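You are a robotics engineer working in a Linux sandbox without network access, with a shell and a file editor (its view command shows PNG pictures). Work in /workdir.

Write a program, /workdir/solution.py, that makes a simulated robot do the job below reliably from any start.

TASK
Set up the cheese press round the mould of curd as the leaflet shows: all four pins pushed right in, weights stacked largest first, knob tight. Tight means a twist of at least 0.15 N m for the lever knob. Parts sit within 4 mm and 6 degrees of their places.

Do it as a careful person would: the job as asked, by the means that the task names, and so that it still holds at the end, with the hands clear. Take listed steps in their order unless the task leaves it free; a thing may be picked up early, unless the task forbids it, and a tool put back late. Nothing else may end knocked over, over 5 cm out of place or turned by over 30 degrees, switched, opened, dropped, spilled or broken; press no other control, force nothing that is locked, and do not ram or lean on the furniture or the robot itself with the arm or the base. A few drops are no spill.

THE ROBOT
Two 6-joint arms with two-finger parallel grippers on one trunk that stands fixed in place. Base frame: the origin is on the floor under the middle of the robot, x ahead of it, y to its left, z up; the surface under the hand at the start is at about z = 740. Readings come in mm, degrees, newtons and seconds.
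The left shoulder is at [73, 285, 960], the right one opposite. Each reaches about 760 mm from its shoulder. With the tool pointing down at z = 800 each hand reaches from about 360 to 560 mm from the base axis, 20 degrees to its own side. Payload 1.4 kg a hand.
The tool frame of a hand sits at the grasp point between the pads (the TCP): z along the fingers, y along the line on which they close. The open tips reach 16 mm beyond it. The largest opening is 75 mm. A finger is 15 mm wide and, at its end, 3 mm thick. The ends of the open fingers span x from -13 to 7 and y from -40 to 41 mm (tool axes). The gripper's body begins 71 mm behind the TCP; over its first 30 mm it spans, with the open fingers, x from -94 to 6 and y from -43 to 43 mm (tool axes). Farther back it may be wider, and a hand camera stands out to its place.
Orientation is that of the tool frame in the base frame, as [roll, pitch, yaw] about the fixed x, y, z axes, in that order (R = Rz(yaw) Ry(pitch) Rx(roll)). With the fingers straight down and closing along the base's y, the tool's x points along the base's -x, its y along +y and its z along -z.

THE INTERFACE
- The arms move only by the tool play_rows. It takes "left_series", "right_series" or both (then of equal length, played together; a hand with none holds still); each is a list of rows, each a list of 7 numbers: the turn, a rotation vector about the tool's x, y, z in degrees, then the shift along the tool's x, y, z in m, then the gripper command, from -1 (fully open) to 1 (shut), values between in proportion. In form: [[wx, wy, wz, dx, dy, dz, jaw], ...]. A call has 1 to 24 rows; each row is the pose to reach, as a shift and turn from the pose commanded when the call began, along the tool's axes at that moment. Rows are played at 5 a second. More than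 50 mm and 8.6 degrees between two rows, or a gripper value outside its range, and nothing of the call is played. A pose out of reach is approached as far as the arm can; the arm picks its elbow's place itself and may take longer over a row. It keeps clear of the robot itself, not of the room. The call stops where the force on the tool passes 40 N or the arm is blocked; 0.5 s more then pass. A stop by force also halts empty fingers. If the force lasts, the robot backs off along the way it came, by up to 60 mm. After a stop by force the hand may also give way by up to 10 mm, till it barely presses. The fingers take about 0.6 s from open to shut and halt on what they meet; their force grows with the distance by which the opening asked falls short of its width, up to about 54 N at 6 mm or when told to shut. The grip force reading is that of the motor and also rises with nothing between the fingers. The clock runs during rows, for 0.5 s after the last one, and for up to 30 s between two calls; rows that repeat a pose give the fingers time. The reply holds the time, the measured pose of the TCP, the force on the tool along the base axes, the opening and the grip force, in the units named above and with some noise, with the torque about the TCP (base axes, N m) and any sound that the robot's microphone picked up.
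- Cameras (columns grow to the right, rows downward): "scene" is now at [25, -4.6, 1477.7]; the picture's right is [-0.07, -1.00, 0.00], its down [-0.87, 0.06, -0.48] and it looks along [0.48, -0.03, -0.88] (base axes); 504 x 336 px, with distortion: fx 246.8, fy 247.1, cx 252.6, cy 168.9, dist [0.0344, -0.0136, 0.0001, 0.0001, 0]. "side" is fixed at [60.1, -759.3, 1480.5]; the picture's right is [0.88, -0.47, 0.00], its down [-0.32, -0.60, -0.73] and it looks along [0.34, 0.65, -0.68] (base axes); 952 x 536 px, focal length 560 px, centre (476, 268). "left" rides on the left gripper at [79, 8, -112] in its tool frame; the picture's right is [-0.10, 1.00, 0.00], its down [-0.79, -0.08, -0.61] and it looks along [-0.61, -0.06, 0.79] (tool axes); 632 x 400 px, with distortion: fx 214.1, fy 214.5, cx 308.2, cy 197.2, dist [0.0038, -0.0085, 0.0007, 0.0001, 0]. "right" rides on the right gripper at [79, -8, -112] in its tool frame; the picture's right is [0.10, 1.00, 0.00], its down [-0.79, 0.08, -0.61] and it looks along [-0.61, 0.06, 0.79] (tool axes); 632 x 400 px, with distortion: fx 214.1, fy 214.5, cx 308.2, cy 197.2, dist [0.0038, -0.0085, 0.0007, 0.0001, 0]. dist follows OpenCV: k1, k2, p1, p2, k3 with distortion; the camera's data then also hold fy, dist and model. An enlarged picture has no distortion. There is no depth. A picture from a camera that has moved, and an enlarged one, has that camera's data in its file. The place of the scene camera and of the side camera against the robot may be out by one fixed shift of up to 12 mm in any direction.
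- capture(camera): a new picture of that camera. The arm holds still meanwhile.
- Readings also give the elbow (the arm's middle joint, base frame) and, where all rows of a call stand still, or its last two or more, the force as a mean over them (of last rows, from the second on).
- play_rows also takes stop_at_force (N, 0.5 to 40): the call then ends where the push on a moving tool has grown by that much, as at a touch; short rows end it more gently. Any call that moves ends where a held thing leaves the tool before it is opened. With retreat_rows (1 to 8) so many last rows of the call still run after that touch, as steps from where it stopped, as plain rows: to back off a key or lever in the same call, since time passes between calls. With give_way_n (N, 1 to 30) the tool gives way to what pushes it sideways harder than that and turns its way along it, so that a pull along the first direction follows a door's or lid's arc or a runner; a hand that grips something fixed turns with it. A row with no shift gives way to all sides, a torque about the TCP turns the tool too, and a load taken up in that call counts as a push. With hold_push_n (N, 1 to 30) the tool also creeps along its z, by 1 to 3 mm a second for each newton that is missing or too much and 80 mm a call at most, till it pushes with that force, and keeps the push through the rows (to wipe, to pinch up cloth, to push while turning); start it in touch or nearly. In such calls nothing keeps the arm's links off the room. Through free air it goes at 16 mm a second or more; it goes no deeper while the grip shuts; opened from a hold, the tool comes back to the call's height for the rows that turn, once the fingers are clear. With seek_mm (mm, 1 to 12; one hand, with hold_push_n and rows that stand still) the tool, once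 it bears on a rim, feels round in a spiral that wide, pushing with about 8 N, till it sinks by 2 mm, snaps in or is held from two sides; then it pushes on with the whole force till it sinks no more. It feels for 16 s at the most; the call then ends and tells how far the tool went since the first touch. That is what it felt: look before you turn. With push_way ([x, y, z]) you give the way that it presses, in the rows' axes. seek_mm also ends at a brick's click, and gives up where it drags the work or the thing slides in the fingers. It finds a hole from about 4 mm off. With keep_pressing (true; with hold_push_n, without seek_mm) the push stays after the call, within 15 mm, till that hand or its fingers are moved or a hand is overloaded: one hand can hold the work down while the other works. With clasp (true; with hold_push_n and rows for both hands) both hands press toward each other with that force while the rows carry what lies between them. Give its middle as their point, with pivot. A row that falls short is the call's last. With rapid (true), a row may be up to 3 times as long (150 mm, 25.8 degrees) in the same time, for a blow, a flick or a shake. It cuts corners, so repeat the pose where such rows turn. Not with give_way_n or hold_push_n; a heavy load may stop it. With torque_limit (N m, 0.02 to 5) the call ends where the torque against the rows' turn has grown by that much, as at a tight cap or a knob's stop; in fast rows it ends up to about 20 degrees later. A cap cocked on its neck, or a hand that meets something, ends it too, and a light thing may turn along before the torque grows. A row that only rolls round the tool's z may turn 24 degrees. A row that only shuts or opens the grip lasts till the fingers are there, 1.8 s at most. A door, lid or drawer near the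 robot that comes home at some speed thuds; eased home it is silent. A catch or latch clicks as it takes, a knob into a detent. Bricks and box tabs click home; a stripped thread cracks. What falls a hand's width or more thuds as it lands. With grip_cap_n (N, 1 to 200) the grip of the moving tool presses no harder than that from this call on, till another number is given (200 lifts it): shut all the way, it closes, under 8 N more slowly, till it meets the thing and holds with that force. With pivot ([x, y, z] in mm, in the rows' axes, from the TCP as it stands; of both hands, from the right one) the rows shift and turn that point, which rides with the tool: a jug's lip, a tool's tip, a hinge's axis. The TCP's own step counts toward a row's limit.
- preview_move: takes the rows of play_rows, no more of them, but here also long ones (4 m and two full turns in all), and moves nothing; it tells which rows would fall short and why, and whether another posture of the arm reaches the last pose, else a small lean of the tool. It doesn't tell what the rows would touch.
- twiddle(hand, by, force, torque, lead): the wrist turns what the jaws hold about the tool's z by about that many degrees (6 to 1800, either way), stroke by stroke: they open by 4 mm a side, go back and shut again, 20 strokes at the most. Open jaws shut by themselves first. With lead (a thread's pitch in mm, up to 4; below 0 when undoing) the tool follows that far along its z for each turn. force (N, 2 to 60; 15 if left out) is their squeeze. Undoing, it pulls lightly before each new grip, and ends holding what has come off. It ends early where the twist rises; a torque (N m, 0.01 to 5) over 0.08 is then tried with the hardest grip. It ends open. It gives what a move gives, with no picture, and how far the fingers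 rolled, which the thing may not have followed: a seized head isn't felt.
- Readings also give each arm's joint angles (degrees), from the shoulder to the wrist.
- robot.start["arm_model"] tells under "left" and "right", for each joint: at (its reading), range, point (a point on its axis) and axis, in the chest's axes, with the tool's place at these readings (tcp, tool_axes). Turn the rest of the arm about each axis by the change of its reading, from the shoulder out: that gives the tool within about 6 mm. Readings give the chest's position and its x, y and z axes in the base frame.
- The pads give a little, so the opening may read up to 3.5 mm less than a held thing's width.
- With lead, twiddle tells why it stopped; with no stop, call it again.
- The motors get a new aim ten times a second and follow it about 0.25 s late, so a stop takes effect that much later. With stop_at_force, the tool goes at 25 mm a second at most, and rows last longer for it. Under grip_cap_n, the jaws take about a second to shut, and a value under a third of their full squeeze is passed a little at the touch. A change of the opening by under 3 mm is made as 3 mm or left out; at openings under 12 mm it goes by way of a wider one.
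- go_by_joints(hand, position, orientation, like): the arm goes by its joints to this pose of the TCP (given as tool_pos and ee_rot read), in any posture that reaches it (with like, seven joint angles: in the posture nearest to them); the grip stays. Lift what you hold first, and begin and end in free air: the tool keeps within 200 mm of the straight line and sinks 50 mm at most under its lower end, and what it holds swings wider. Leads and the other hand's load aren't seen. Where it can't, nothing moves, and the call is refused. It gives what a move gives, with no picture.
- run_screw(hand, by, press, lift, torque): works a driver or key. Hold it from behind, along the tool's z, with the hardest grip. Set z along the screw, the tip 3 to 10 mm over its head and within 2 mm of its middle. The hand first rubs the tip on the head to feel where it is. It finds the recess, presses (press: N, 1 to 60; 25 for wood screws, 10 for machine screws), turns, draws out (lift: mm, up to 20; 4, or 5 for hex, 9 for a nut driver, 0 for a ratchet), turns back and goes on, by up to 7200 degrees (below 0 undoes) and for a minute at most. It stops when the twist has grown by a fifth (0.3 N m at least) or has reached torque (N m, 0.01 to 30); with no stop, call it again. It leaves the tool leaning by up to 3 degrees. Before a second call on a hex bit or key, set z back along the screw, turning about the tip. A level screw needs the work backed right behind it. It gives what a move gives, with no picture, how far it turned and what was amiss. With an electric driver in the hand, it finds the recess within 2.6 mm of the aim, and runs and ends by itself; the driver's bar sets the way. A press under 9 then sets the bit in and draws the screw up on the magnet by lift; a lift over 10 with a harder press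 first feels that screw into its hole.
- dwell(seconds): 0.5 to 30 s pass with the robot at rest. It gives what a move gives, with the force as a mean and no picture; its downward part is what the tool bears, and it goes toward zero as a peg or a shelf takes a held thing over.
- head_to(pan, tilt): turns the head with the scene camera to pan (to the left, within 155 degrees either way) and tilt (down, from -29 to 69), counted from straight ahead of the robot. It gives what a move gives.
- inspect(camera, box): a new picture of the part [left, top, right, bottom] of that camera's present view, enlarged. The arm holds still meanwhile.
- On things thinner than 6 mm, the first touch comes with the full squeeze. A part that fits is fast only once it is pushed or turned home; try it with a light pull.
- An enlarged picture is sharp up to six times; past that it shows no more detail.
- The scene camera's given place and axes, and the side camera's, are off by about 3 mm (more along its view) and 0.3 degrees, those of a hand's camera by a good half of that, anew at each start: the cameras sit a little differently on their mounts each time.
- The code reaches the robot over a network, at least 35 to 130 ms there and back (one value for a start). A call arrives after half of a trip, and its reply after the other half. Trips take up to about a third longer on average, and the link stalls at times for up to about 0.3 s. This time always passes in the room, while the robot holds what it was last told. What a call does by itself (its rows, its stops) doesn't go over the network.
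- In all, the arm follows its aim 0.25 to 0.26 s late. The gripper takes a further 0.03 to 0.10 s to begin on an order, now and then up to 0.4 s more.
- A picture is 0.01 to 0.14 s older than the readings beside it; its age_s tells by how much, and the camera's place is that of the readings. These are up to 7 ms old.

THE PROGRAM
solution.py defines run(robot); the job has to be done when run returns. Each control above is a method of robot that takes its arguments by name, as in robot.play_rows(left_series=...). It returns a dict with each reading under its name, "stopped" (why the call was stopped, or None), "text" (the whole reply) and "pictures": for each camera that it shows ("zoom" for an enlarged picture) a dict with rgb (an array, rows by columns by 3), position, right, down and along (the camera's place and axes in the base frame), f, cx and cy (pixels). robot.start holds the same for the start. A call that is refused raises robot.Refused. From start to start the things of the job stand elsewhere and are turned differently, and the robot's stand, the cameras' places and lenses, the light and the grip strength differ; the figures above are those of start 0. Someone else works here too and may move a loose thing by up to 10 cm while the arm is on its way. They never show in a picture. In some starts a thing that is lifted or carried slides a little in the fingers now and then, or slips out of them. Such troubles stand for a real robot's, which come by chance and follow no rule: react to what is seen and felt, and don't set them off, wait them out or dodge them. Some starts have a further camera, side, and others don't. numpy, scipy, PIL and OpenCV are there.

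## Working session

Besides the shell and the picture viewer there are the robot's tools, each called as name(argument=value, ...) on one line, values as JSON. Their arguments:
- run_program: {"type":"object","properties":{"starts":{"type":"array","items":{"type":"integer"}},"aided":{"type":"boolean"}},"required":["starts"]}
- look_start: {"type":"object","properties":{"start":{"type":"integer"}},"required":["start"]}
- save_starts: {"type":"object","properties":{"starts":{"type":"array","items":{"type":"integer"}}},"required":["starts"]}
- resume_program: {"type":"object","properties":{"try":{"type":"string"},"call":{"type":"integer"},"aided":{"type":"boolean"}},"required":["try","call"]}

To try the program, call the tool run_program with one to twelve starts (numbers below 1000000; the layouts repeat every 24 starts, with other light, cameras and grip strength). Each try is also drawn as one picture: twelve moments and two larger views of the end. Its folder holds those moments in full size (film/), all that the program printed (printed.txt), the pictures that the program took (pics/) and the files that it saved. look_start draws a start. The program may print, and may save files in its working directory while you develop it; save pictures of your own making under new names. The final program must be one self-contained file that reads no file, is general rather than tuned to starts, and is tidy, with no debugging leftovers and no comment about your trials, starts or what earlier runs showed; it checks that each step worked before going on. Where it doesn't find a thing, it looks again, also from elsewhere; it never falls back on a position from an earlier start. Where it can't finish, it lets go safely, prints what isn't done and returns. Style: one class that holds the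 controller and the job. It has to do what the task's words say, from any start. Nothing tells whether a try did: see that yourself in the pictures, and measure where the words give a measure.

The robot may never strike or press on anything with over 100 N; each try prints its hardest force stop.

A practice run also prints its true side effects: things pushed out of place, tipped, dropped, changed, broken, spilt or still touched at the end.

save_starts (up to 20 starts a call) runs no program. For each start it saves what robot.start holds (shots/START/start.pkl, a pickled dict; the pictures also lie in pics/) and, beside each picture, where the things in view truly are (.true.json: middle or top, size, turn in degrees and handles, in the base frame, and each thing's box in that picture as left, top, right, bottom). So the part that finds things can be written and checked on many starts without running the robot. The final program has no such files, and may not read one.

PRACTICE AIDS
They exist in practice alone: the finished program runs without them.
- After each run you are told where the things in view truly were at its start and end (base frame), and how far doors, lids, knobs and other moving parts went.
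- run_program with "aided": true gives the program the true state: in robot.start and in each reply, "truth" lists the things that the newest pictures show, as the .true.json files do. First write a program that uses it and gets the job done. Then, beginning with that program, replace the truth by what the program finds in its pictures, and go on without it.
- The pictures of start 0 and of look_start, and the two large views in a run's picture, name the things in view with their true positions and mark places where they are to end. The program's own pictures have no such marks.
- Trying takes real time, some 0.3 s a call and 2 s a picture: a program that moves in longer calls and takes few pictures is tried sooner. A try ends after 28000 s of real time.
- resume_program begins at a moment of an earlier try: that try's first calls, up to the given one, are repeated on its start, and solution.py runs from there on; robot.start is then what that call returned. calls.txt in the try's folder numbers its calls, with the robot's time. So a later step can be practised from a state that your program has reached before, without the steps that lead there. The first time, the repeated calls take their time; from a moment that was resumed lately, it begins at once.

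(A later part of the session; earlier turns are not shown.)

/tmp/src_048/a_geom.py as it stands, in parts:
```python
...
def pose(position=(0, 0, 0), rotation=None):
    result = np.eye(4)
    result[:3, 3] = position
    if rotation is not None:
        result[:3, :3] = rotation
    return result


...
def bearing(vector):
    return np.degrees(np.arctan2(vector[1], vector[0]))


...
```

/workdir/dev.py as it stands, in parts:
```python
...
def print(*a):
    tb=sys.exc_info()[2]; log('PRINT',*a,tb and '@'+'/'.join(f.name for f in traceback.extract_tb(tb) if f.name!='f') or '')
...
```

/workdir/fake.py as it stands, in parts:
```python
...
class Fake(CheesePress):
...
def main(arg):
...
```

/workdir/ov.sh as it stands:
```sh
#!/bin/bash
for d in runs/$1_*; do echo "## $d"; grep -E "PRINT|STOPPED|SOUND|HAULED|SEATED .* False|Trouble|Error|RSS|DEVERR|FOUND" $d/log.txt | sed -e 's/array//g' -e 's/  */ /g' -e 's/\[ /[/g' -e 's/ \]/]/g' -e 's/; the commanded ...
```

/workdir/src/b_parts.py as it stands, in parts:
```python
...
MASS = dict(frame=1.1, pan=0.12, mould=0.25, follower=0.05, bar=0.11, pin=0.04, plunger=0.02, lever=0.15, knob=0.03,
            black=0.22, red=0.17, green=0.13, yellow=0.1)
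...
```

run_program(starts=[155,156,157,158,159,160,161,162,163,165,166,167], aided=true)

```text
start 155: the program ran to its end; ended at 1565 s after 798 calls; force stops 0; side effects: none; picture: runs/049_start155/film.png
truly, at the start (base frame, mm): press frame middle [474.0, 136.0, 850.0], turned -93.0 degrees; whey pan middle [533.0, 383.0, 750.0], turned 92.0 degrees; cheese mould middle [347.0, 392.0, 775.0], turned -95.0 degrees; follower disc middle [335.0, 559.0, 761.0], turned 81.0 degrees; guide bar middle [336.0, 187.0, 749.0], turned -86.0 degrees; plunger rod middle [435.0, 353.0, 777.0], turned 114.0 degrees; press lever middle [244.0, 269.0, 781.0], turned -87.0 degrees; steel pin middle [265.0, -125.0, 749.0], turned -75.0 degrees; steel pin middle [276.0, -165.0, 749.0], turned -75.0 degrees; steel pin middle [287.0, -204.0, 749.0], turned -75.0 degrees; steel pin middle [298.0, -245.0, 749.0], turned -75.0 degrees; black weight middle [336.0, -6.0, 746.0], turned 57.0 degrees; red weight middle [667.0, -179.0, 746.0], turned 141.0 degrees; green weight middle [576.0, -92.0, 746.0], turned 122.0 degrees; yellow weight middle [485.0, -232.0, 746.0], turned 118.0 degrees; lever knob middle [590.0, -306.0, 754.0], turned -82.0 degrees
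truly, at the end (base frame, mm): press frame middle [455.0, -4.0, 850.0], turned -111.0 degrees; whey pan middle [468.0, 23.0, 780.0], turned -3.0 degrees; cheese mould middle [468.0, 24.0, 809.0], turned 111.0 degrees; follower disc middle [468.0, 25.0, 835.0], turned -15.0 degrees; guide bar middle [466.0, 24.0, 884.0], turned -111.0 degrees; plunger rod middle [467.0, 25.0, 883.0], turned 96.0 degrees; press lever middle [462.0, 16.0, 961.0], turned -111.0 degrees; steel pin middle [491.0, 104.0, 897.0], turned -110.0 degrees; steel pin middle [430.0, -55.0, 897.0], turned -111.0 degrees; steel pin middle [501.0, 102.0, 930.0], turned -111.0 degrees; steel pin middle [441.0, -57.0, 946.0], turned -111.0 degrees; black weight middle [412.0, -116.0, 944.0], turned 82.0 degrees; red weight middle [412.0, -116.0, 956.0], turned 149.0 degrees; green weight middle [412.0, -117.0, 968.0], turned 100.0 degrees; yellow weight middle [412.0, -117.0, 980.0], turned 159.0 degrees; lever knob middle [411.0, -117.0, 1000.0], turned -103.0 degrees

start 156: the program ran to its end; ended at 1375 s after 753 calls; force stops 0; side effects: none; picture: runs/049_start156/film.png
truly, at the start (base frame, mm): press frame middle [505.0, -86.0, 850.0], turned -89.0 degrees; whey pan middle [591.0, 196.0, 750.0], turned 123.0 degrees; cheese mould middle [286.0, 202.0, 775.0], turned 124.0 degrees; follower disc middle [457.0, 341.0, 761.0], turned 8.0 degrees; guide bar middle [333.0, -110.0, 749.0], turned -84.0 degrees; plunger rod middle [392.0, 260.0, 777.0], turned -126.0 degrees; press lever middle [242.0, -91.0, 781.0], turned -94.0 degrees; steel pin middle [245.0, -345.0, 749.0], turned -89.0 degrees; steel pin middle [246.0, -387.0, 749.0], turned -89.0 degrees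; steel pin middle [247.0, -428.0, 749.0], turned -89.0 degrees; steel pin middle [248.0, -470.0, 749.0], turned -89.0 degrees; black weight middle [341.0, -355.0, 746.0], turned -84.0 degrees; red weight middle [535.0, -495.0, 746.0], turned 146.0 degrees; green weight middle [587.0, -351.0, 746.0], turned -59.0 degrees; yellow weight middle [497.0, -328.0, 746.0], turned -110.0 degrees; lever knob middle [412.0, -444.0, 754.0], turned 137.0 degrees
truly, at the end (base frame, mm): press frame middle [470.0, -41.0, 850.0], turned -75.0 degrees; whey pan middle [462.0, -11.0, 780.0], turned 109.0 degrees; cheese mould middle [463.0, -10.0, 809.0], turned 21.0 degrees; follower disc middle [464.0, -10.0, 835.0], turned -38.0 degrees; guide bar middle [463.0, -12.0, 884.0], turned -75.0 degrees; plunger rod middle [463.0, -11.0, 883.0], turned -172.0 degrees; press lever middle [464.0, -20.0, 961.0], turned -75.0 degrees; steel pin middle [437.0, 69.0, 897.0], turned -75.0 degrees; steel pin middle [480.0, -96.0, 897.0], turned -75.0 degrees; steel pin middle [446.0, 72.0, 930.0], turned -75.0 degrees; steel pin middle [490.0, -93.0, 946.0], turned -75.0 degrees; black weight middle [500.0, -157.0, 944.0], turned 35.0 degrees; red weight middle [500.0, -158.0, 956.0], turned -169.0 degrees; green weight middle [501.0, -157.0, 968.0], turned -43.0 degrees; yellow weight middle [501.0, -157.0, 980.0], turned -110.0 degrees; lever knob middle [500.0, -157.0, 1000.0], turned 134.0 degrees

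start 157: the program ran to its end; ended at 1594 s after 809 calls; force stops 0; side effects: none; picture: runs/049_start157/film.png
truly, at the start (base frame, mm): press frame middle [510.0, -20.0, 850.0], turned -90.0 degrees; whey pan middle [529.0, 246.0, 750.0], turned -159.0 degrees; cheese mould middle [391.0, 262.0, 775.0], turned -81.0 degrees; follower disc middle [399.0, 440.0, 761.0], turned 52.0 degrees; guide bar middle [355.0, -60.0, 749.0], turned 92.0 degrees; plunger rod middle [635.0, 215.0, 777.0], turned -143.0 degrees; press lever middle [289.0, 287.0, 781.0], turned 88.0 degrees; steel pin middle [308.0, -290.0, 749.0], turned -96.0 degrees; steel pin middle [304.0, -332.0, 749.0], turned -96.0 degrees; steel pin middle [300.0, -373.0, 749.0], turned -96.0 degrees; steel pin middle [296.0, -414.0, 749.0], turned -96.0 degrees; black weight middle [465.0, -271.0, 746.0], turned -89.0 degrees; red weight middle [627.0, -352.0, 746.0], turned -162.0 degrees; green weight middle [546.0, -280.0, 746.0], turned 124.0 degrees; yellow weight middle [505.0, -366.0, 746.0], turned 24.0 degrees; lever knob middle [437.0, -468.0, 754.0], turned -111.0 degrees
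truly, at the end (base frame, mm): press frame middle [458.0, -29.0, 850.0], turned -120.0 degrees; whey pan middle [475.0, -2.0, 780.0], turned 96.0 degrees; cheese mould middle [475.0, -1.0, 809.0], turned 143.0 degrees; follower disc middle [476.0, -2.0, 835.0], turned -39.0 degrees; guide bar middle [474.0, -3.0, 884.0], turned 60.0 degrees; plunger rod middle [475.0, -3.0, 883.0], turned -160.0 degrees; press lever middle [469.0, -11.0, 961.0], turned -120.0 degrees; steel pin middle [435.0, -80.0, 946.0], turned -120.0 degrees; steel pin middle [519.0, 69.0, 930.0], turned -120.0 degrees; steel pin middle [427.0, -75.0, 897.0], turned -120.0 degrees; steel pin middle [512.0, 73.0, 897.0], turned -120.0 degrees; black weight middle [399.0, -133.0, 944.0], turned -90.0 degrees; red weight middle [399.0, -133.0, 956.0], turned -134.0 degrees; green weight middle [399.0, -133.0, 968.0], turned 152.0 degrees; yellow weight middle [399.0, -133.0, 980.0], turned 83.0 degrees; lever knob middle [398.0, -133.0, 1000.0], turned -91.0 degrees

start 158: the program ran to its end; ended at 1759 s after 909 calls; force stops 0; side effects: none; picture: runs/049_start158/film.png
truly, at the start (base frame, mm): press frame middle [547.0, 76.0, 850.0], turned -77.0 degrees; whey pan middle [342.0, 184.0, 750.0], turned -151.0 degrees; cheese mould middle [419.0, 336.0, 775.0], turned 16.0 degrees; follower disc middle [545.0, 375.0, 761.0], turned 46.0 degrees; guide bar middle [375.0, -32.0, 749.0], turned -87.0 degrees; plunger rod middle [365.0, 586.0, 777.0], turned 138.0 degrees; press lever middle [274.0, -70.0, 781.0], turned -93.0 degrees; steel pin middle [370.0, -211.0, 749.0], turned -103.0 degrees; steel pin middle [361.0, -252.0, 749.0], turned -103.0 degrees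; steel pin middle [352.0, -292.0, 749.0], turned -103.0 degrees; steel pin middle [343.0, -333.0, 749.0], turned -103.0 degrees; black weight middle [484.0, -148.0, 746.0], turned -94.0 degrees; red weight middle [657.0, -267.0, 746.0], turned 55.0 degrees; green weight middle [562.0, -190.0, 746.0], turned -115.0 degrees; yellow weight middle [504.0, -287.0, 746.0], turned 72.0 degrees; lever knob middle [575.0, -446.0, 754.0], turned 162.0 degrees
truly, at the end (base frame, mm): press frame middle [463.0, 4.0, 850.0], turned -119.0 degrees; whey pan middle [480.0, 29.0, 780.0], turned 165.0 degrees; cheese mould middle [481.0, 29.0, 809.0], turned -118.0 degrees; follower disc middle [481.0, 30.0, 835.0], turned 3.0 degrees; guide bar middle [478.0, 30.0, 884.0], turned -119.0 degrees; plunger rod middle [479.0, 30.0, 883.0], turned 50.0 degrees; press lever middle [473.0, 22.0, 961.0], turned -119.0 degrees; steel pin middle [441.0, -47.0, 946.0], turned -119.0 degrees; steel pin middle [524.0, 101.0, 930.0], turned -119.0 degrees; steel pin middle [432.0, -43.0, 897.0], turned -119.0 degrees; steel pin middle [515.0, 106.0, 897.0], turned -119.0 degrees; black weight middle [404.0, -102.0, 944.0], turned -75.0 degrees; red weight middle [405.0, -101.0, 956.0], turned 85.0 degrees; green weight middle [404.0, -102.0, 968.0], turned -99.0 degrees; yellow weight middle [404.0, -102.0, 980.0], turned 108.0 degrees; lever knob middle [403.0, -102.0, 1000.0], turned 148.0 degrees

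start 159: the program ran to its end; ended at 418 s after 64 calls; force stops 0; side effects: none; picture: runs/049_start159/film.png
truly, at the start (base frame, mm): press frame middle [602.0, -77.0, 850.0], turned 91.0 degrees; whey pan middle [582.0, 239.0, 750.0], turned -82.0 degrees; cheese mould middle [443.0, 147.0, 775.0], turned -132.0 degrees; follower disc middle [490.0, 378.0, 761.0], turned 137.0 degrees; guide bar middle [431.0, -73.0, 749.0], turned -98.0 degrees; plunger rod middle [360.0, 328.0, 777.0], turned -1.0 degrees; press lever middle [336.0, -51.0, 781.0], turned -94.0 degrees; steel pin middle [392.0, -359.0, 749.0], turned -89.0 degrees; steel pin middle [393.0, -401.0, 749.0], turned -89.0 degrees; steel pin middle [394.0, -442.0, 749.0], turned -89.0 degrees; steel pin middle [395.0, -484.0, 749.0], turned -89.0 degrees; black weight middle [372.0, -262.0, 746.0], turned -83.0 degrees; red weight middle [667.0, -469.0, 746.0], turned -125.0 degrees; green weight middle [632.0, -331.0, 746.0], turned -109.0 degrees; yellow weight middle [531.0, -407.0, 746.0], turned -161.0 degrees; lever knob middle [546.0, -511.0, 754.0], turned 26.0 degrees
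truly, at the end (base frame, mm): press frame middle [602.0, -77.0, 850.0], turned 91.0 degrees; whey pan middle [582.0, 239.0, 750.0], turned -82.0 degrees; cheese mould middle [443.0, 147.0, 775.0], turned -132.0 degrees; follower disc middle [490.0, 378.0, 761.0], turned 137.0 degrees; guide bar middle [431.0, -73.0, 749.0], turned -98.0 degrees; plunger rod middle [360.0, 328.0, 777.0], turned -1.0 degrees; press lever middle [484.0, -568.0, 781.0], turned -180.0 degrees; steel pin middle [392.0, -359.0, 749.0], turned -89.0 degrees; steel pin middle [393.0, -401.0, 749.0], turned -89.0 degrees; steel pin middle [394.0, -442.0, 749.0], turned -89.0 degrees; steel pin middle [395.0, -484.0, 749.0], turned -89.0 degrees; black weight middle [512.0, -329.0, 746.0], turned -158.0 degrees; red weight middle [667.0, -469.0, 746.0], turned -125.0 degrees; green weight middle [632.0, -331.0, 746.0], turned -109.0 degrees; yellow weight middle [531.0, -407.0, 746.0], turned -161.0 degrees; lever knob middle [546.0, -511.0, 754.0], turned 26.0 degrees

start 160: the program ran to its end; ended at 1322 s after 711 calls; force stops 0; side effects: none; picture: runs/049_start160/film.png
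truly, at the start (base frame, mm): press frame middle [560.0, -120.0, 850.0], turned -90.0 degrees; whey pan middle [601.0, 173.0, 750.0], turned -2.0 degrees; cheese mould middle [430.0, 136.0, 775.0], turned -87.0 degrees; follower disc middle [465.0, 267.0, 761.0], turned 121.0 degrees; guide bar middle [416.0, -188.0, 749.0], turned -80.0 degrees; plunger rod middle [364.0, 217.0, 777.0], turned -162.0 degrees; press lever middle [327.0, -46.0, 781.0], turned -91.0 degrees; steel pin middle [372.0, -353.0, 749.0], turned -72.0 degrees; steel pin middle [385.0, -393.0, 749.0], turned -72.0 degrees; steel pin middle [398.0, -432.0, 749.0], turned -72.0 degrees; steel pin middle [411.0, -472.0, 749.0], turned -72.0 degrees; black weight middle [545.0, -347.0, 746.0], turned 59.0 degrees; red weight middle [598.0, -464.0, 746.0], turned 143.0 degrees; green weight middle [726.0, -362.0, 746.0], turned 25.0 degrees; yellow weight middle [490.0, -428.0, 746.0], turned -108.0 degrees; lever knob middle [555.0, -587.0, 754.0], turned -25.0 degrees
truly, at the end (base frame, mm): press frame middle [508.0, -114.0, 850.0], turned -119.0 degrees; whey pan middle [524.0, -88.0, 780.0], turned -46.0 degrees; cheese mould middle [525.0, -86.0, 809.0], turned -135.0 degrees; follower disc middle [525.0, -87.0, 835.0], turned 78.0 degrees; guide bar middle [523.0, -88.0, 884.0], turned -119.0 degrees; plunger rod middle [525.0, -88.0, 883.0], turned 169.0 degrees; press lever middle [519.0, -96.0, 961.0], turned -119.0 degrees; steel pin middle [560.0, -13.0, 897.0], turned -119.0 degrees; steel pin middle [478.0, -162.0, 897.0], turned -119.0 degrees; steel pin middle [569.0, -16.0, 930.0], turned -119.0 degrees; steel pin middle [487.0, -165.0, 946.0], turned -119.0 degrees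; black weight middle [449.0, -218.0, 944.0], turned 74.0 degrees; red weight middle [449.0, -219.0, 956.0], turned 173.0 degrees; green weight middle [449.0, -219.0, 968.0], turned 26.0 degrees; yellow weight middle [448.0, -219.0, 980.0], turned -93.0 degrees; lever knob middle [449.0, -220.0, 1000.0], turned -48.0 degrees

start 161: the program ran to its end; ended at 1455 s after 750 calls; force stops 0; side effects: none; picture: runs/049_start161/film.png
truly, at the start (base frame, mm): press frame middle [536.0, 222.0, 850.0], turned -88.0 degrees; whey pan middle [577.0, 513.0, 750.0], turned -42.0 degrees; cheese mould middle [392.0, 392.0, 775.0], turned 84.0 degrees; follower disc middle [380.0, 576.0, 761.0], turned 166.0 degrees; guide bar middle [391.0, 178.0, 749.0], turned -95.0 degrees; plunger rod middle [485.0, 634.0, 777.0], turned -32.0 degrees; press lever middle [305.0, 282.0, 781.0], turned -88.0 degrees; steel pin middle [325.0, -101.0, 749.0], turned -72.0 degrees; steel pin middle [338.0, -141.0, 749.0], turned -72.0 degrees; steel pin middle [351.0, -180.0, 749.0], turned -72.0 degrees; steel pin middle [363.0, -220.0, 749.0], turned -72.0 degrees; black weight middle [454.0, -68.0, 746.0], turned -95.0 degrees; red weight middle [550.0, -17.0, 746.0], turned -78.0 degrees; green weight middle [633.0, 1.0, 746.0], turned -160.0 degrees; yellow weight middle [572.0, -108.0, 746.0], turned -101.0 degrees; lever knob middle [505.0, -171.0, 754.0], turned 125.0 degrees
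truly, at the end (base frame, mm): press frame middle [497.0, 272.0, 850.0], turned -120.0 degrees; whey pan middle [513.0, 299.0, 780.0], turned -42.0 degrees; cheese mould middle [514.0, 300.0, 809.0], turned 142.0 degrees; follower disc middle [514.0, 299.0, 835.0], turned 106.0 degrees; guide bar middle [512.0, 298.0, 884.0], turned 60.0 degrees; plunger rod middle [513.0, 299.0, 883.0], turned -77.0 degrees; press lever middle [507.0, 291.0, 961.0], turned -120.0 degrees; steel pin middle [549.0, 374.0, 897.0], turned -119.0 degrees; steel pin middle [465.0, 226.0, 897.0], turned -119.0 degrees; steel pin middle [559.0, 369.0, 930.0], turned -119.0 degrees; steel pin middle [475.0, 221.0, 946.0], turned -120.0 degrees; black weight middle [438.0, 168.0, 944.0], turned -49.0 degrees; red weight middle [437.0, 167.0, 956.0], turned -62.0 degrees; green weight middle [437.0, 167.0, 968.0], turned -175.0 degrees; yellow weight middle [437.0, 167.0, 980.0], turned -85.0 degrees; lever knob middle [437.0, 167.0, 1000.0], turned 126.0 degrees

start 162: the program ran to its end; ended at 1887 s after 955 calls; force stops 0; side effects: none; picture: runs/049_start162/film.png
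truly, at the start (base frame, mm): press frame middle [604.0, -77.0, 850.0], turned -98.0 degrees; whey pan middle [703.0, 260.0, 750.0], turned -50.0 degrees; cheese mould middle [385.0, 193.0, 775.0], turned -161.0 degrees; follower disc middle [513.0, 281.0, 761.0], turned 39.0 degrees; guide bar middle [434.0, -9.0, 749.0], turned -88.0 degrees; plunger rod middle [400.0, 278.0, 777.0], turned -171.0 degrees; press lever middle [340.0, -41.0, 781.0], turned -89.0 degrees; steel pin middle [369.0, -336.0, 749.0], turned -100.0 degrees; steel pin middle [361.0, -378.0, 749.0], turned -100.0 degrees; steel pin middle [354.0, -418.0, 749.0], turned -100.0 degrees; steel pin middle [346.0, -459.0, 749.0], turned -100.0 degrees; black weight middle [433.0, -230.0, 746.0], turned -127.0 degrees; red weight middle [576.0, -396.0, 746.0], turned -105.0 degrees; green weight middle [619.0, -308.0, 746.0], turned 104.0 degrees; yellow weight middle [472.0, -404.0, 746.0], turned -83.0 degrees; lever knob middle [634.0, -485.0, 754.0], turned -158.0 degrees
truly, at the end (base frame, mm): press frame middle [507.0, -145.0, 850.0], turned -120.0 degrees; whey pan middle [524.0, -121.0, 780.0], turned -85.0 degrees; cheese mould middle [524.0, -119.0, 809.0], turned 153.0 degrees; follower disc middle [524.0, -118.0, 835.0], turned 18.0 degrees; guide bar middle [522.0, -119.0, 884.0], turned 60.0 degrees; plunger rod middle [523.0, -119.0, 883.0], turned 177.0 degrees; press lever middle [517.0, -127.0, 961.0], turned -120.0 degrees; steel pin middle [484.0, -196.0, 946.0], turned -120.0 degrees; steel pin middle [569.0, -48.0, 930.0], turned -119.0 degrees; steel pin middle [474.0, -190.0, 897.0], turned -121.0 degrees; steel pin middle [559.0, -42.0, 897.0], turned -120.0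 degrees; black weight middle [446.0, -249.0, 944.0], turned -59.0 degrees; red weight middle [446.0, -250.0, 956.0], turned -90.0 degrees; green weight middle [446.0, -250.0, 968.0], turned 89.0 degrees; yellow weight middle [446.0, -250.0, 980.0], turned -98.0 degrees; lever knob middle [447.0, -250.0, 1000.0], turned 170.0 degrees

start 163: the program ran to its end; ended at 1546 s after 812 calls; force stops 0; side effects: none; picture: runs/049_start163/film.png
truly, at the start (base frame, mm): press frame middle [534.0, -89.0, 850.0], turned -84.0 degrees; whey pan middle [559.0, 182.0, 750.0], turned -103.0 degrees; cheese mould middle [405.0, 181.0, 775.0], turned 86.0 degrees; follower disc middle [456.0, 372.0, 761.0], turned 77.0 degrees; guide bar middle [372.0, -38.0, 749.0], turned 97.0 degrees; plunger rod middle [283.0, 121.0, 777.0], turned 43.0 degrees; press lever middle [289.0, -82.0, 781.0], turned -89.0 degrees; steel pin middle [349.0, -376.0, 749.0], turned -102.0 degrees; steel pin middle [340.0, -417.0, 749.0], turned -102.0 degrees; steel pin middle [332.0, -457.0, 749.0], turned -102.0 degrees; steel pin middle [323.0, -498.0, 749.0], turned -102.0 degrees; black weight middle [456.0, -348.0, 746.0], turned 63.0 degrees; red weight middle [662.0, -400.0, 746.0], turned -114.0 degrees; green weight middle [578.0, -344.0, 746.0], turned 57.0 degrees; yellow weight middle [566.0, -494.0, 746.0], turned -91.0 degrees; lever knob middle [435.0, -505.0, 754.0], turned -8.0 degrees
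truly, at the end (base frame, mm): press frame middle [456.0, -72.0, 850.0], turned -109.0 degrees; whey pan middle [467.0, -44.0, 780.0], turned -132.0 degrees; cheese mould middle [467.0, -43.0, 809.0], turned 11.0 degrees; follower disc middle [468.0, -42.0, 835.0], turned 28.0 degrees; guide bar middle [466.0, -43.0, 884.0], turned 71.0 degrees; plunger rod middle [467.0, -43.0, 883.0], turned -5.0 degrees; press lever middle [463.0, -52.0, 961.0], turned -109.0 degrees; steel pin middle [444.0, -125.0, 946.0], turned -109.0 degrees; steel pin middle [498.0, 35.0, 930.0], turned -109.0 degrees; steel pin middle [434.0, -123.0, 897.0], turned -108.0 degrees; steel pin middle [488.0, 39.0, 897.0], turned -109.0 degrees; black weight middle [418.0, -185.0, 944.0], turned 119.0 degrees; red weight middle [418.0, -186.0, 956.0], turned -93.0 degrees; green weight middle [418.0, -186.0, 968.0], turned 67.0 degrees; yellow weight middle [418.0, -186.0, 980.0], turned -65.0 degrees; lever knob middle [417.0, -186.0, 1000.0], turned -50.0 degrees

start 165: the program ran to its end; ended at 1420 s after 733 calls; force stops 0; side effects: none; picture: runs/049_start165/film.png
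truly, at the start (base frame, mm): press frame middle [518.0, -72.0, 850.0], turned -87.0 degrees; whey pan middle [507.0, 199.0, 750.0], turned -154.0 degrees; cheese mould middle [327.0, 186.0, 775.0], turned -7.0 degrees; follower disc middle [459.0, 334.0, 761.0], turned -174.0 degrees; guide bar middle [380.0, -111.0, 749.0], turned 83.0 degrees; plunger rod middle [389.0, 333.0, 777.0], turned -75.0 degrees; press lever middle [277.0, -67.0, 781.0], turned -90.0 degrees; steel pin middle [365.0, -326.0, 749.0], turned -108.0 degrees; steel pin middle [353.0, -366.0, 749.0], turned -108.0 degrees; steel pin middle [340.0, -405.0, 749.0], turned -108.0 degrees; steel pin middle [328.0, -445.0, 749.0], turned -108.0 degrees; black weight middle [478.0, -301.0, 746.0], turned 93.0 degrees; red weight middle [541.0, -417.0, 746.0], turned 141.0 degrees; green weight middle [568.0, -298.0, 746.0], turned -120.0 degrees; yellow weight middle [449.0, -396.0, 746.0], turned -115.0 degrees; lever knob middle [626.0, -472.0, 754.0], turned -82.0 degrees
truly, at the end (base frame, mm): press frame middle [472.0, -67.0, 850.0], turned -119.0 degrees; whey pan middle [488.0, -41.0, 780.0], turned 159.0 degrees; cheese mould middle [488.0, -40.0, 809.0], turned -52.0 degrees; follower disc middle [490.0, -40.0, 835.0], turned 172.0 degrees; guide bar middle [488.0, -41.0, 884.0], turned 61.0 degrees; plunger rod middle [489.0, -41.0, 883.0], turned -147.0 degrees; press lever middle [483.0, -49.0, 961.0], turned -120.0 degrees; steel pin middle [450.0, -118.0, 946.0], turned -120.0 degrees; steel pin middle [533.0, 30.0, 930.0], turned -119.0 degrees; steel pin middle [441.0, -114.0, 897.0], turned -120.0 degrees; steel pin middle [525.0, 35.0, 897.0], turned -119.0 degrees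; black weight middle [413.0, -172.0, 944.0], turned 94.0 degrees; red weight middle [414.0, -172.0, 956.0], turned 171.0 degrees; green weight middle [414.0, -173.0, 968.0], turned -105.0 degrees; yellow weight middle [414.0, -173.0, 980.0], turned -115.0 degrees; lever knob middle [413.0, -173.0, 1000.0], turned -91.0 degrees

start 166: the program ran to its end; ended at 1670 s after 862 calls; force stops 0; side effects: none; picture: runs/049_start166/film.png
truly, at the start (base frame, mm): press frame middle [557.0, 171.0, 850.0], turned -99.0 degrees; whey pan middle [675.0, 496.0, 750.0], turned 124.0 degrees; cheese mould middle [444.0, 483.0, 775.0], turned -76.0 degrees; follower disc middle [400.0, 702.0, 761.0], turned -173.0 degrees; guide bar middle [387.0, 226.0, 749.0], turned -89.0 degrees; plunger rod middle [379.0, 631.0, 777.0], turned -1.0 degrees; press lever middle [296.0, 284.0, 781.0], turned -101.0 degrees; steel pin middle [339.0, -71.0, 749.0], turned -93.0 degrees; steel pin middle [337.0, -113.0, 749.0], turned -93.0 degrees; steel pin middle [335.0, -154.0, 749.0], turned -93.0 degrees; steel pin middle [333.0, -196.0, 749.0], turned -93.0 degrees; black weight middle [349.0, 36.0, 746.0], turned -89.0 degrees; red weight middle [674.0, -154.0, 746.0], turned -9.0 degrees; green weight middle [517.0, -57.0, 746.0], turned 95.0 degrees; yellow weight middle [447.0, -86.0, 746.0], turned -55.0 degrees; lever knob middle [422.0, -261.0, 754.0], turned -165.0 degrees
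truly, at the end (base frame, mm): press frame middle [506.0, 300.0, 850.0], turned -120.0 degrees; whey pan middle [523.0, 327.0, 780.0], turned 110.0 degrees; cheese mould middle [524.0, 327.0, 809.0], turned -63.0 degrees; follower disc middle [524.0, 328.0, 835.0], turned 113.0 degrees; guide bar middle [522.0, 326.0, 884.0], turned 60.0 degrees; plunger rod middle [523.0, 327.0, 883.0], turned -46.0 degrees; press lever middle [517.0, 319.0, 961.0], turned -120.0 degrees; steel pin middle [485.0, 250.0, 946.0], turned -120.0 degrees; steel pin middle [569.0, 398.0, 930.0], turned -119.0 degrees; steel pin middle [475.0, 256.0, 897.0], turned -120.0 degrees; steel pin middle [559.0, 403.0, 897.0], turned -120.0 degrees; black weight middle [447.0, 196.0, 944.0], turned -14.0 degrees; red weight middle [447.0, 196.0, 956.0], turned 47.0 degrees; green weight middle [447.0, 196.0, 968.0], turned 125.0 degrees; yellow weight middle [446.0, 196.0, 980.0], turned -28.0 degrees; lever knob middle [446.0, 196.0, 1000.0], turned 163.0 degrees

start 167: the program ran to its end; ended at 1582 s after 822 calls; force stops 0; side effects: none; picture: runs/049_start167/film.png
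truly, at the start (base frame, mm): press frame middle [472.0, 255.0, 850.0], turned 83.0 degrees; whey pan middle [563.0, 593.0, 750.0], turned 106.0 degrees; cheese mould middle [317.0, 511.0, 775.0], turned -120.0 degrees; follower disc middle [331.0, 643.0, 761.0], turned -88.0 degrees; guide bar middle [308.0, 238.0, 749.0], turned -90.0 degrees; plunger rod middle [435.0, 544.0, 777.0], turned 139.0 degrees; press lever middle [237.0, 277.0, 781.0], turned -94.0 degrees; steel pin middle [309.0, -31.0, 749.0], turned -112.0 degrees; steel pin middle [294.0, -70.0, 749.0], turned -112.0 degrees; steel pin middle [278.0, -108.0, 749.0], turned -112.0 degrees; steel pin middle [263.0, -147.0, 749.0], turned -112.0 degrees; black weight middle [409.0, -16.0, 746.0], turned -86.0 degrees; red weight middle [643.0, -30.0, 746.0], turned -133.0 degrees; green weight middle [560.0, -27.0, 746.0], turned -164.0 degrees; yellow weight middle [444.0, -110.0, 746.0], turned -82.0 degrees; lever knob middle [418.0, -291.0, 754.0], turned 41.0 degrees
truly, at the end (base frame, mm): press frame middle [441.0, 284.0, 850.0], turned -122.0 degrees; whey pan middle [457.0, 311.0, 780.0], turned 93.0 degrees; cheese mould middle [458.0, 312.0, 809.0], turned -78.0 degrees; follower disc middle [459.0, 311.0, 835.0], turned -165.0 degrees; guide bar middle [457.0, 310.0, 884.0], turned -122.0 degrees; plunger rod middle [458.0, 310.0, 883.0], turned 106.0 degrees; press lever middle [452.0, 302.0, 961.0], turned -122.0 degrees; steel pin middle [417.0, 235.0, 946.0], turned -122.0 degrees; steel pin middle [506.0, 380.0, 930.0], turned -121.0 degrees; steel pin middle [407.0, 240.0, 897.0], turned -122.0 degrees; steel pin middle [497.0, 385.0, 897.0], turned -122.0 degrees; black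 weight middle [378.0, 183.0, 944.0], turned -57.0 degrees; red weight middle [378.0, 183.0, 956.0], turned -105.0 degrees; green weight middle [377.0, 182.0, 968.0], turned -151.0 degrees; yellow weight middle [377.0, 182.0, 980.0], turned -53.0 degrees; lever knob middle [378.0, 182.0, 1000.0], turned 60.0 degrees
```

```bash
cd /workdir; ./ov.sh 049 | grep -v HAULED; grep -h steady runs/049_*/log.txt | awk '{d=$4; e=$9; n=$7; b=(e<30?"<30":e<40?"<40":e<50?"<50":e<70?"<70":">70"); c[b]++; if(d>0.3)a[b]++; if(d>1)g[b]++; if(d>3)h[b]++} END{for(b in c) print b,c[b],a[b]+0,g[b]+0,h[b]+0}'
```

```text
## runs/049_start155
[184 766] STOPPED None ["right hand out of reach, approached as far as the arm can: row 7 (row 7: the arm would meet the robot's body; short by 4.0 mm and 0.0 degrees)", 
[185 767] PRINT Mishap: the right arm fell short. @persist/mount/carry_plan/take/grip/approach/run_up/drive/play/play
[798 3188] PRINT The cheese press is set up. 
[798 3188] RSS 288 cpu 119 t 1564.7
## runs/049_start156
[16 111] STOPPED stopped in row 12 (right hand): the arm was blocked
[209 846] PRINT Mishap: the pin is not where it was. @persist/mount/carry_plan/take/grip/doubt
[221 875] FOUND pin1 [238. -392.4 746.6] [0.1 -0. 1.] TRUE [([437.0, 69.0, 897.0], 90), ([247.0, -387.0, 749.0], 90), ([247.0, -428.0, 749.0], 90), ([248.0, -470.0, 749.0
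[753 3106] PRINT The cheese press is set up. 
[753 3106] RSS 282 cpu 110 t 1374.6
## runs/049_start157
[42 223] STOPPED stopped in row 4 (left hand): the arm was blocked
[809 3369] PRINT The cheese press is set up. 
[809 3369] RSS 337 cpu 120 t 1593.9
## runs/049_start158
[63 335] STOPPED stopped in row 4 (left hand): the arm was blocked
[685 2617] PRINT Mishap: the yellow is not where it was. @persist/mount/take/grip/doubt
[695 2640] FOUND yellow [539.3 -249.7 740.] [0. 0. 1.] TRUE [([542.0, -249.0, 746.0], 0)]
[870 3422] STOPPED stopped in row 17 (right hand): the held thing left the tool
[878 3465] STOPPED stopped in row 17 (right hand): the held thing left the tool
[909 3545] PRINT The cheese press is set up. 
[909 3545] RSS 326 cpu 138 t 1759.3
## runs/049_start159
[49 500] PRINT Mishap: the frame can't be brought within reach. @persist/place_frame
[51 631] PRINT Mishap: the frame can't be brought within reach. @persist/place_frame
[53 777] PRINT Mishap: the frame can't be brought within reach. @persist/place_frame
[55 907] PRINT Mishap: the frame can't be brought within reach. @persist/place_frame
[57 1033] PRINT Mishap: the frame can't be brought within reach. @persist/place_frame
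[59 1141] PRINT Mishap: the frame can't be brought within reach. @persist/place_frame
[61 1246] PRINT Mishap: the frame can't be brought within reach. @persist/place_frame
[62 1341] PRINT Mishap: the frame can't be brought within reach. @persist/place_frame
[64 1376] PRINT Not done: standing the frame, fitting the pan, fitting the mould, fitting the follower, fitting the bar, fitting the pin0, fitting the pin1, fitting the p
[64 1376] RSS 275 cpu 763 t 418.1
## runs/049_start160
[711 2936] PRINT The cheese press is set up. 
[711 2936] RSS 284 cpu 104 t 1321.5
## runs/049_start161
[41 250] STOPPED stopped in row 5 (left hand): the arm was blocked
[746 3110] STOPPED None ['left hand out of reach, approached as far as the arm can: row 6 (row 6: joint 4 at its end (1 is at the shoulder); short by 5.0 mm and 0.0 degre
[747 3111] PRINT Mishap: the left arm fell short. @persist/stand_clear/free_hands/withdraw/back_off/slide/drive/play/play
[750 3119] PRINT The cheese press is set up. 
[750 3119] RSS 273 cpu 122 t 1454.7
## runs/049_start162
[599 2412] STOPPED stopped in row 5 (right hand): the held thing left the tool
[599 2412] PRINT Mishap: the black slipped out of the fingers. @persist/mount/insert/travel/drive/note/note
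[609 2435] FOUND black [458.3 -499.8 740.] [0. 0. 1.] TRUE [([461.0, -498.0, 746.0], 0)]
[906 3595] STOPPED stopped in row 19 (right hand): the held thing left the tool
[955 3719] PRINT The cheese press is set up. 
[955 3719] RSS 312 cpu 152 t 1886.9
## runs/049_start163
[22 115] PRINT Mishap: the bar is not where it was. @persist/place_frame/<genexpr>/move_aside/take/grip/doubt
[32 145] FOUND bar [380.2 -104. 740.] [0. 0. 1.] TRUE [([376.0, -104.0, 749.0], 0)]
[159 699] SEATED mould False short 3.1
[159 699] PRINT Mishap: the mould is not right in its place. @persist/mount
[789 3165] STOPPED stopped in row 19 (right hand): the held thing left the tool
[812 3219] PRINT The cheese press is set up. 
[812 3219] RSS 314 cpu 126 t 1546.3
## runs/049_start165
[733 3127] PRINT The cheese press is set up. 
[733 3127] RSS 313 cpu 104 t 1420.2
## runs/049_start166
[38 243] STOPPED stopped in row 12 (left hand): the arm was blocked
[55 332] STOPPED stopped in row 4 (left hand): the arm was blocked
[366 1471] STOPPED stopped in row 8 (left hand): the held thing left the tool
[366 1471] PRINT Mishap: the lever slipped out of the fingers. @persist/mount/insert/travel/drive/note/note
[376 1505] FOUND lever [374. 294.8 740.] [0. 0. 1.] TRUE [([376.0, 296.0, 781.0], 0)]
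[385 1533] STOPPED stopped in row 8 (left hand): the held thing left the tool
[385 1533] PRINT Mishap: the lever slipped out of the fingers. @persist/mount/take/back_off/slide/drive/note/note
[395 1569] FOUND lever [367.2 294.1 740.] [0. 0. 1.] TRUE [([369.0, 295.0, 781.0], 0)]
[587 2157] PRINT Mishap: the red is not where it was. @persist/mount/carry_plan/take/grip/doubt
[598 2185] FOUND red [656. -221.3 740.] [0. 0. 1.] TRUE [([655.0, -220.0, 746.0], 0)]
[862 3336] PRINT The cheese press is set up. 
[862 3336] RSS 270 cpu 169 t 1669.9
## runs/049_start167
[822 3186] PRINT The cheese press is set up. 
[822 3186] RSS 331 cpu 151 t 1582.2
<70 391 277 103 4
<30 4 1 0 0
<40 14 10 4 0
>70 900 475 86 2
<50 77 47 9 0
```

```bash
cd /workdir && cat runs/049_start159/log.txt | cut -c1-420 | grep -v steady
```

```text
[0 0] wall 08:03:26 cpus 2 /workdir/runs/049_start159
[1 9] travel left [ 60. 560. 980.] miss [-1.2  0.9 -1.1] m 0.00
[2 15] travel right [  60. -560.  980.] miss [ 0.5  0.6 -0.5] m 0.00
[7 55] WORLD frame(601,-78,91) lever(335,-51,-94) bar(430,-74,-98) pan(580,237,-0) mould(442,145,-0) follower(491,377,-0) black(370,-262,0) red(664,-469,0) green(630,-331,0) yellow(529,-407,0) plunger(361,328,-0) knob(542,-510,27) pin(390,-360,1) pin(391,-401,1) pin(391,-443,1) pin(392,-484,1) robot(39,0,0) leaflet(820,-113,7) rack(399,-422,1)
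[7 55] ==== state frame t 10.5
[9 171] travel right [335. -53. 816.] miss [1.4 1.  3.5] m 0.00
[11 176] look r hand [  1.6 -12.7  -4.7] [-4.   1.4 -1.5] focus [-1.1 -0.8  0. ] [0.  0.  0.1] fram:227/0.84 leve:230/0.89
[14 186] look r hand [-0.  -0.3 -0.7] [-0.1 -0.  -0.1] focus [-0.4 -0.5  0. ] [ 0.   0.  -0.1] fram:146/0.92 leve:225/0.89
[16 193] gripped lever right opening 15.6 width 16 cost 5.7 tilt 15 q [ 43.  32. 101.  32.  12. -43.]
[19 205] look r hand [0.3 0.1 1.2] [ 0.1 -0.1 -0. ] held [-0.  -0.2  0.2] [ 0.2 -0.  -0.1] fram:208/0.84 leve:148/0.92
[21 221] travel right [ 478. -570.  791.] miss [-1.6  0.8 -4. ] m 0.13
[23 229] look r hand [3.5 2.8 2.5] [ 1.  -0.6 -0.2] held [-0.1  0.   0.1] [ 0.1 -0.1 -0.1] fram:176/0.69 leve:148/0.95
[30 349] travel right [ 370. -265.  815.] miss [-1.4  0.5 -1.6] m 0.00
[32 354] look r hand [1.8 1.8 1.3] [ 0.1 -0.5  0.3] focus [-0.1 -0.   0. ] [ 0.  0. -0.] fram:485/0.67 blac:119/0.80
[36 366] look r hand [-1.   0.2 -0.3] [-0.   0.3 -0. ] focus [-0.5 -0.1  0. ] [ 0.  0. -0.] fram:328/0.66 blac:123/0.83
[38 374] gripped black right opening 54.7 width 56.0 cost 2.8 tilt 20 q [  3.  24. 117.  29.  21. -72.]
[41 385] look r hand [1.2 0.8 0.7] [ 0.2 -0.3  0.1] held [-0.7  0.1  0.3] [-0.  -0.1  0. ] fram:495/0.69 blac:127/0.82
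[42 395] travel right [ 506. -330.  790.] miss [ 3.   0.9 -1. ] m 0.18
[44 400] look r hand [ 0.6 -0.1  1.6] [ 0.5  0.2 -0.2] held [-0.1 -0.   0.2] [ 0.2 -0.  -0.1] fram:500/0.73 blac:127/0.83
[49 500] PRINT Mishap: the frame can't be brought within reach. @persist/place_frame
[51 631] PRINT Mishap: the frame can't be brought within reach. @persist/place_frame
[53 777] PRINT Mishap: the frame can't be brought within reach. @persist/place_frame
[55 907] PRINT Mishap: the frame can't be brought within reach. @persist/place_frame
[57 1033] PRINT Mishap: the frame can't be brought within reach. @persist/place_frame
[59 1141] PRINT Mishap: the frame can't be brought within reach. @persist/place_frame
[61 1246] PRINT Mishap: the frame can't be brought within reach. @persist/place_frame
[62 1341] PRINT Mishap: the frame can't be brought within reach. @persist/place_frame
[64 1376] travel right [  60. -560.  980.] miss [ 0.7  1.8 -3. ] m 0.00
[64 1376] PRINT Not done: standing the frame, fitting the pan, fitting the mould, fitting the follower, fitting the bar, fitting the pin0, fitting the pin1, fitting the plunger, fitting the lever, fitting the pin2, fitting the pin3, fitting the black, fitting the red, fitting the green, fitting the yellow, fitting the knob, tightening the knob. 
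[64 1376] RSS 275 cpu 763 t 418.1
```

```bash
cd /workdir && export OMP_NUM_THREADS=1; sed -n 60,90p fake.py; cat > t67.py <<'E'
import fake,sys,time
from fake import *
_bs=fake.best_stand
def bs(arms,frame,things,movable):
    t=time.time(); s=_bs(arms,frame,things,movable)
    print('stand',s and (s.pose[:2,3],round(bearing(s.pose[:,0])),round(s.cost,1),[b.kind for b in s.blocking]),set(MASS)-movable,'%.0fs'%(time.time()-t),flush=True); return s
fake.best_stand=bs
_bh=fake.best_haul
def bh(*a):
    p=_bh(*a); print(' haul',p and (p.arm.name,p.cost,p.places[-1][:2,3],bearing(p.places[-1][:,0])),flush=True); return p
fake.best_haul=bh
_ma=Fake.move_aside
def ma(s,part,stand):
    t=time.time(); r=_ma(s,part,stand); print(' aside',part.name,r,part.pose[:2,3],round(bearing(part.pose[:,0])),'%.0fs'%(time.time()-t),flush=True); return r
Fake.move_aside=ma
main(sys.argv[1])
E
time python t67.py runs/049_start159/S0007_frame.pkl; python t67.py 15
```

```text
    except Trouble as t:
        j.out.append('FAIL %s @%s'%(t,'/'.join(f.name for f in traceback.extract_tb(t.__traceback__)[1:])))
        tb=t.__traceback__
        while tb.tb_next: tb=tb.tb_next
        j.loc=tb.tb_frame.f_locals
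    print(arg.split('/')[-2] if '/' in arg else arg,' '.join(j.out),'| %.0fs cpu, %.0fs sim'%(time.time()-t0,j.rows/5),flush=True)
    return j
if __name__=='__main__':
    for a in sys.argv[1:]: main(a)
stand (array([490., -90.]), -120, np.float64(9.6), ['lever', 'bar', 'black']) {'pin'} 33s
 aside lever True [ 480. -570.] 180 1s
stand (array([490., -90.]), -120, np.float64(7.8), ['bar', 'black']) {'pin'} 23s
 aside bar False [430.16 -74.1 ] -98 1s
 aside black True [ 510. -330.] -75 0s
stand (array([490., -90.]), -120, np.float64(6.6), ['bar']) {'pin'} 16s
 aside bar False [430.16 -74.1 ] -98 1s
stand None {'bar', 'pin'} 44s
049_start159 leve:R15/5.7 >(480,-570,180) blac:R20/2.8 >(510,-330,-75) FAIL the frame can't be brought within reach @place_frame | 118s cpu, 54s sim
stand (array([490., -90.]), -120, np.float64(9.7), ['bar', 'lever', 'black']) {'pin'} 35s
 aside bar True [ 510. -630.] -150 1s
stand (array([490., -90.]), -120, np.float64(8.1), ['lever', 'black']) {'pin'} 28s
 aside lever True [ 420. -570.] 60 1s
stand (array([490., -90.]), -120, np.float64(6.3), ['black']) {'pin'} 15s
 aside black True [ 510. -330.] -150 0s
stand (array([490., -90.]), -120, np.float64(5.1), []) {'pin'} 0s
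 haul ('right', np.float64(9.413013796549624), array([490., -90.]), np.float64(-167.0526315789474))
stand (array([490., -90.]), -120, np.float64(4.5), []) {'pin'} 0s
 haul ('left', np.float64(2.4010875382038224), array([490., -90.]), np.float64(-119.99999999999999))
stand (array([490., -90.]), -120, np.float64(2.5), []) {'pin'} 0s
15 bar:R45/8.9 >(510,-630,-150) leve:R15/6.0 >(420,-570,59) blac:R20/2.8 >(510,-330,-149) fram:R50/9.4 >(490,-90,-167) fram:L50/2.4 >(489,-90,-120) pan:L35/1.2 moul:R35/1.2 foll:L40/1.3 bar:R40/5.1 pin0:R15/3.0 >(360,-270,-59) pin0:L40/1.5 pin1:R30/1.5 plun:L45/1.9 leve:R30/4.2 pin2:R5/3.3 >(360,-270,-59) pin2:L40/1.7 pin3:R30/1.6 blac:R30/1.3 red:R45/2.0 gree:R35/1.6 yell:R30/1.6 knob:R35/1.1 stroke r16/40 | 86s cpu, 801s sim
real	1m58.959s
user	1m58.458s
sys	0m0.332s
```

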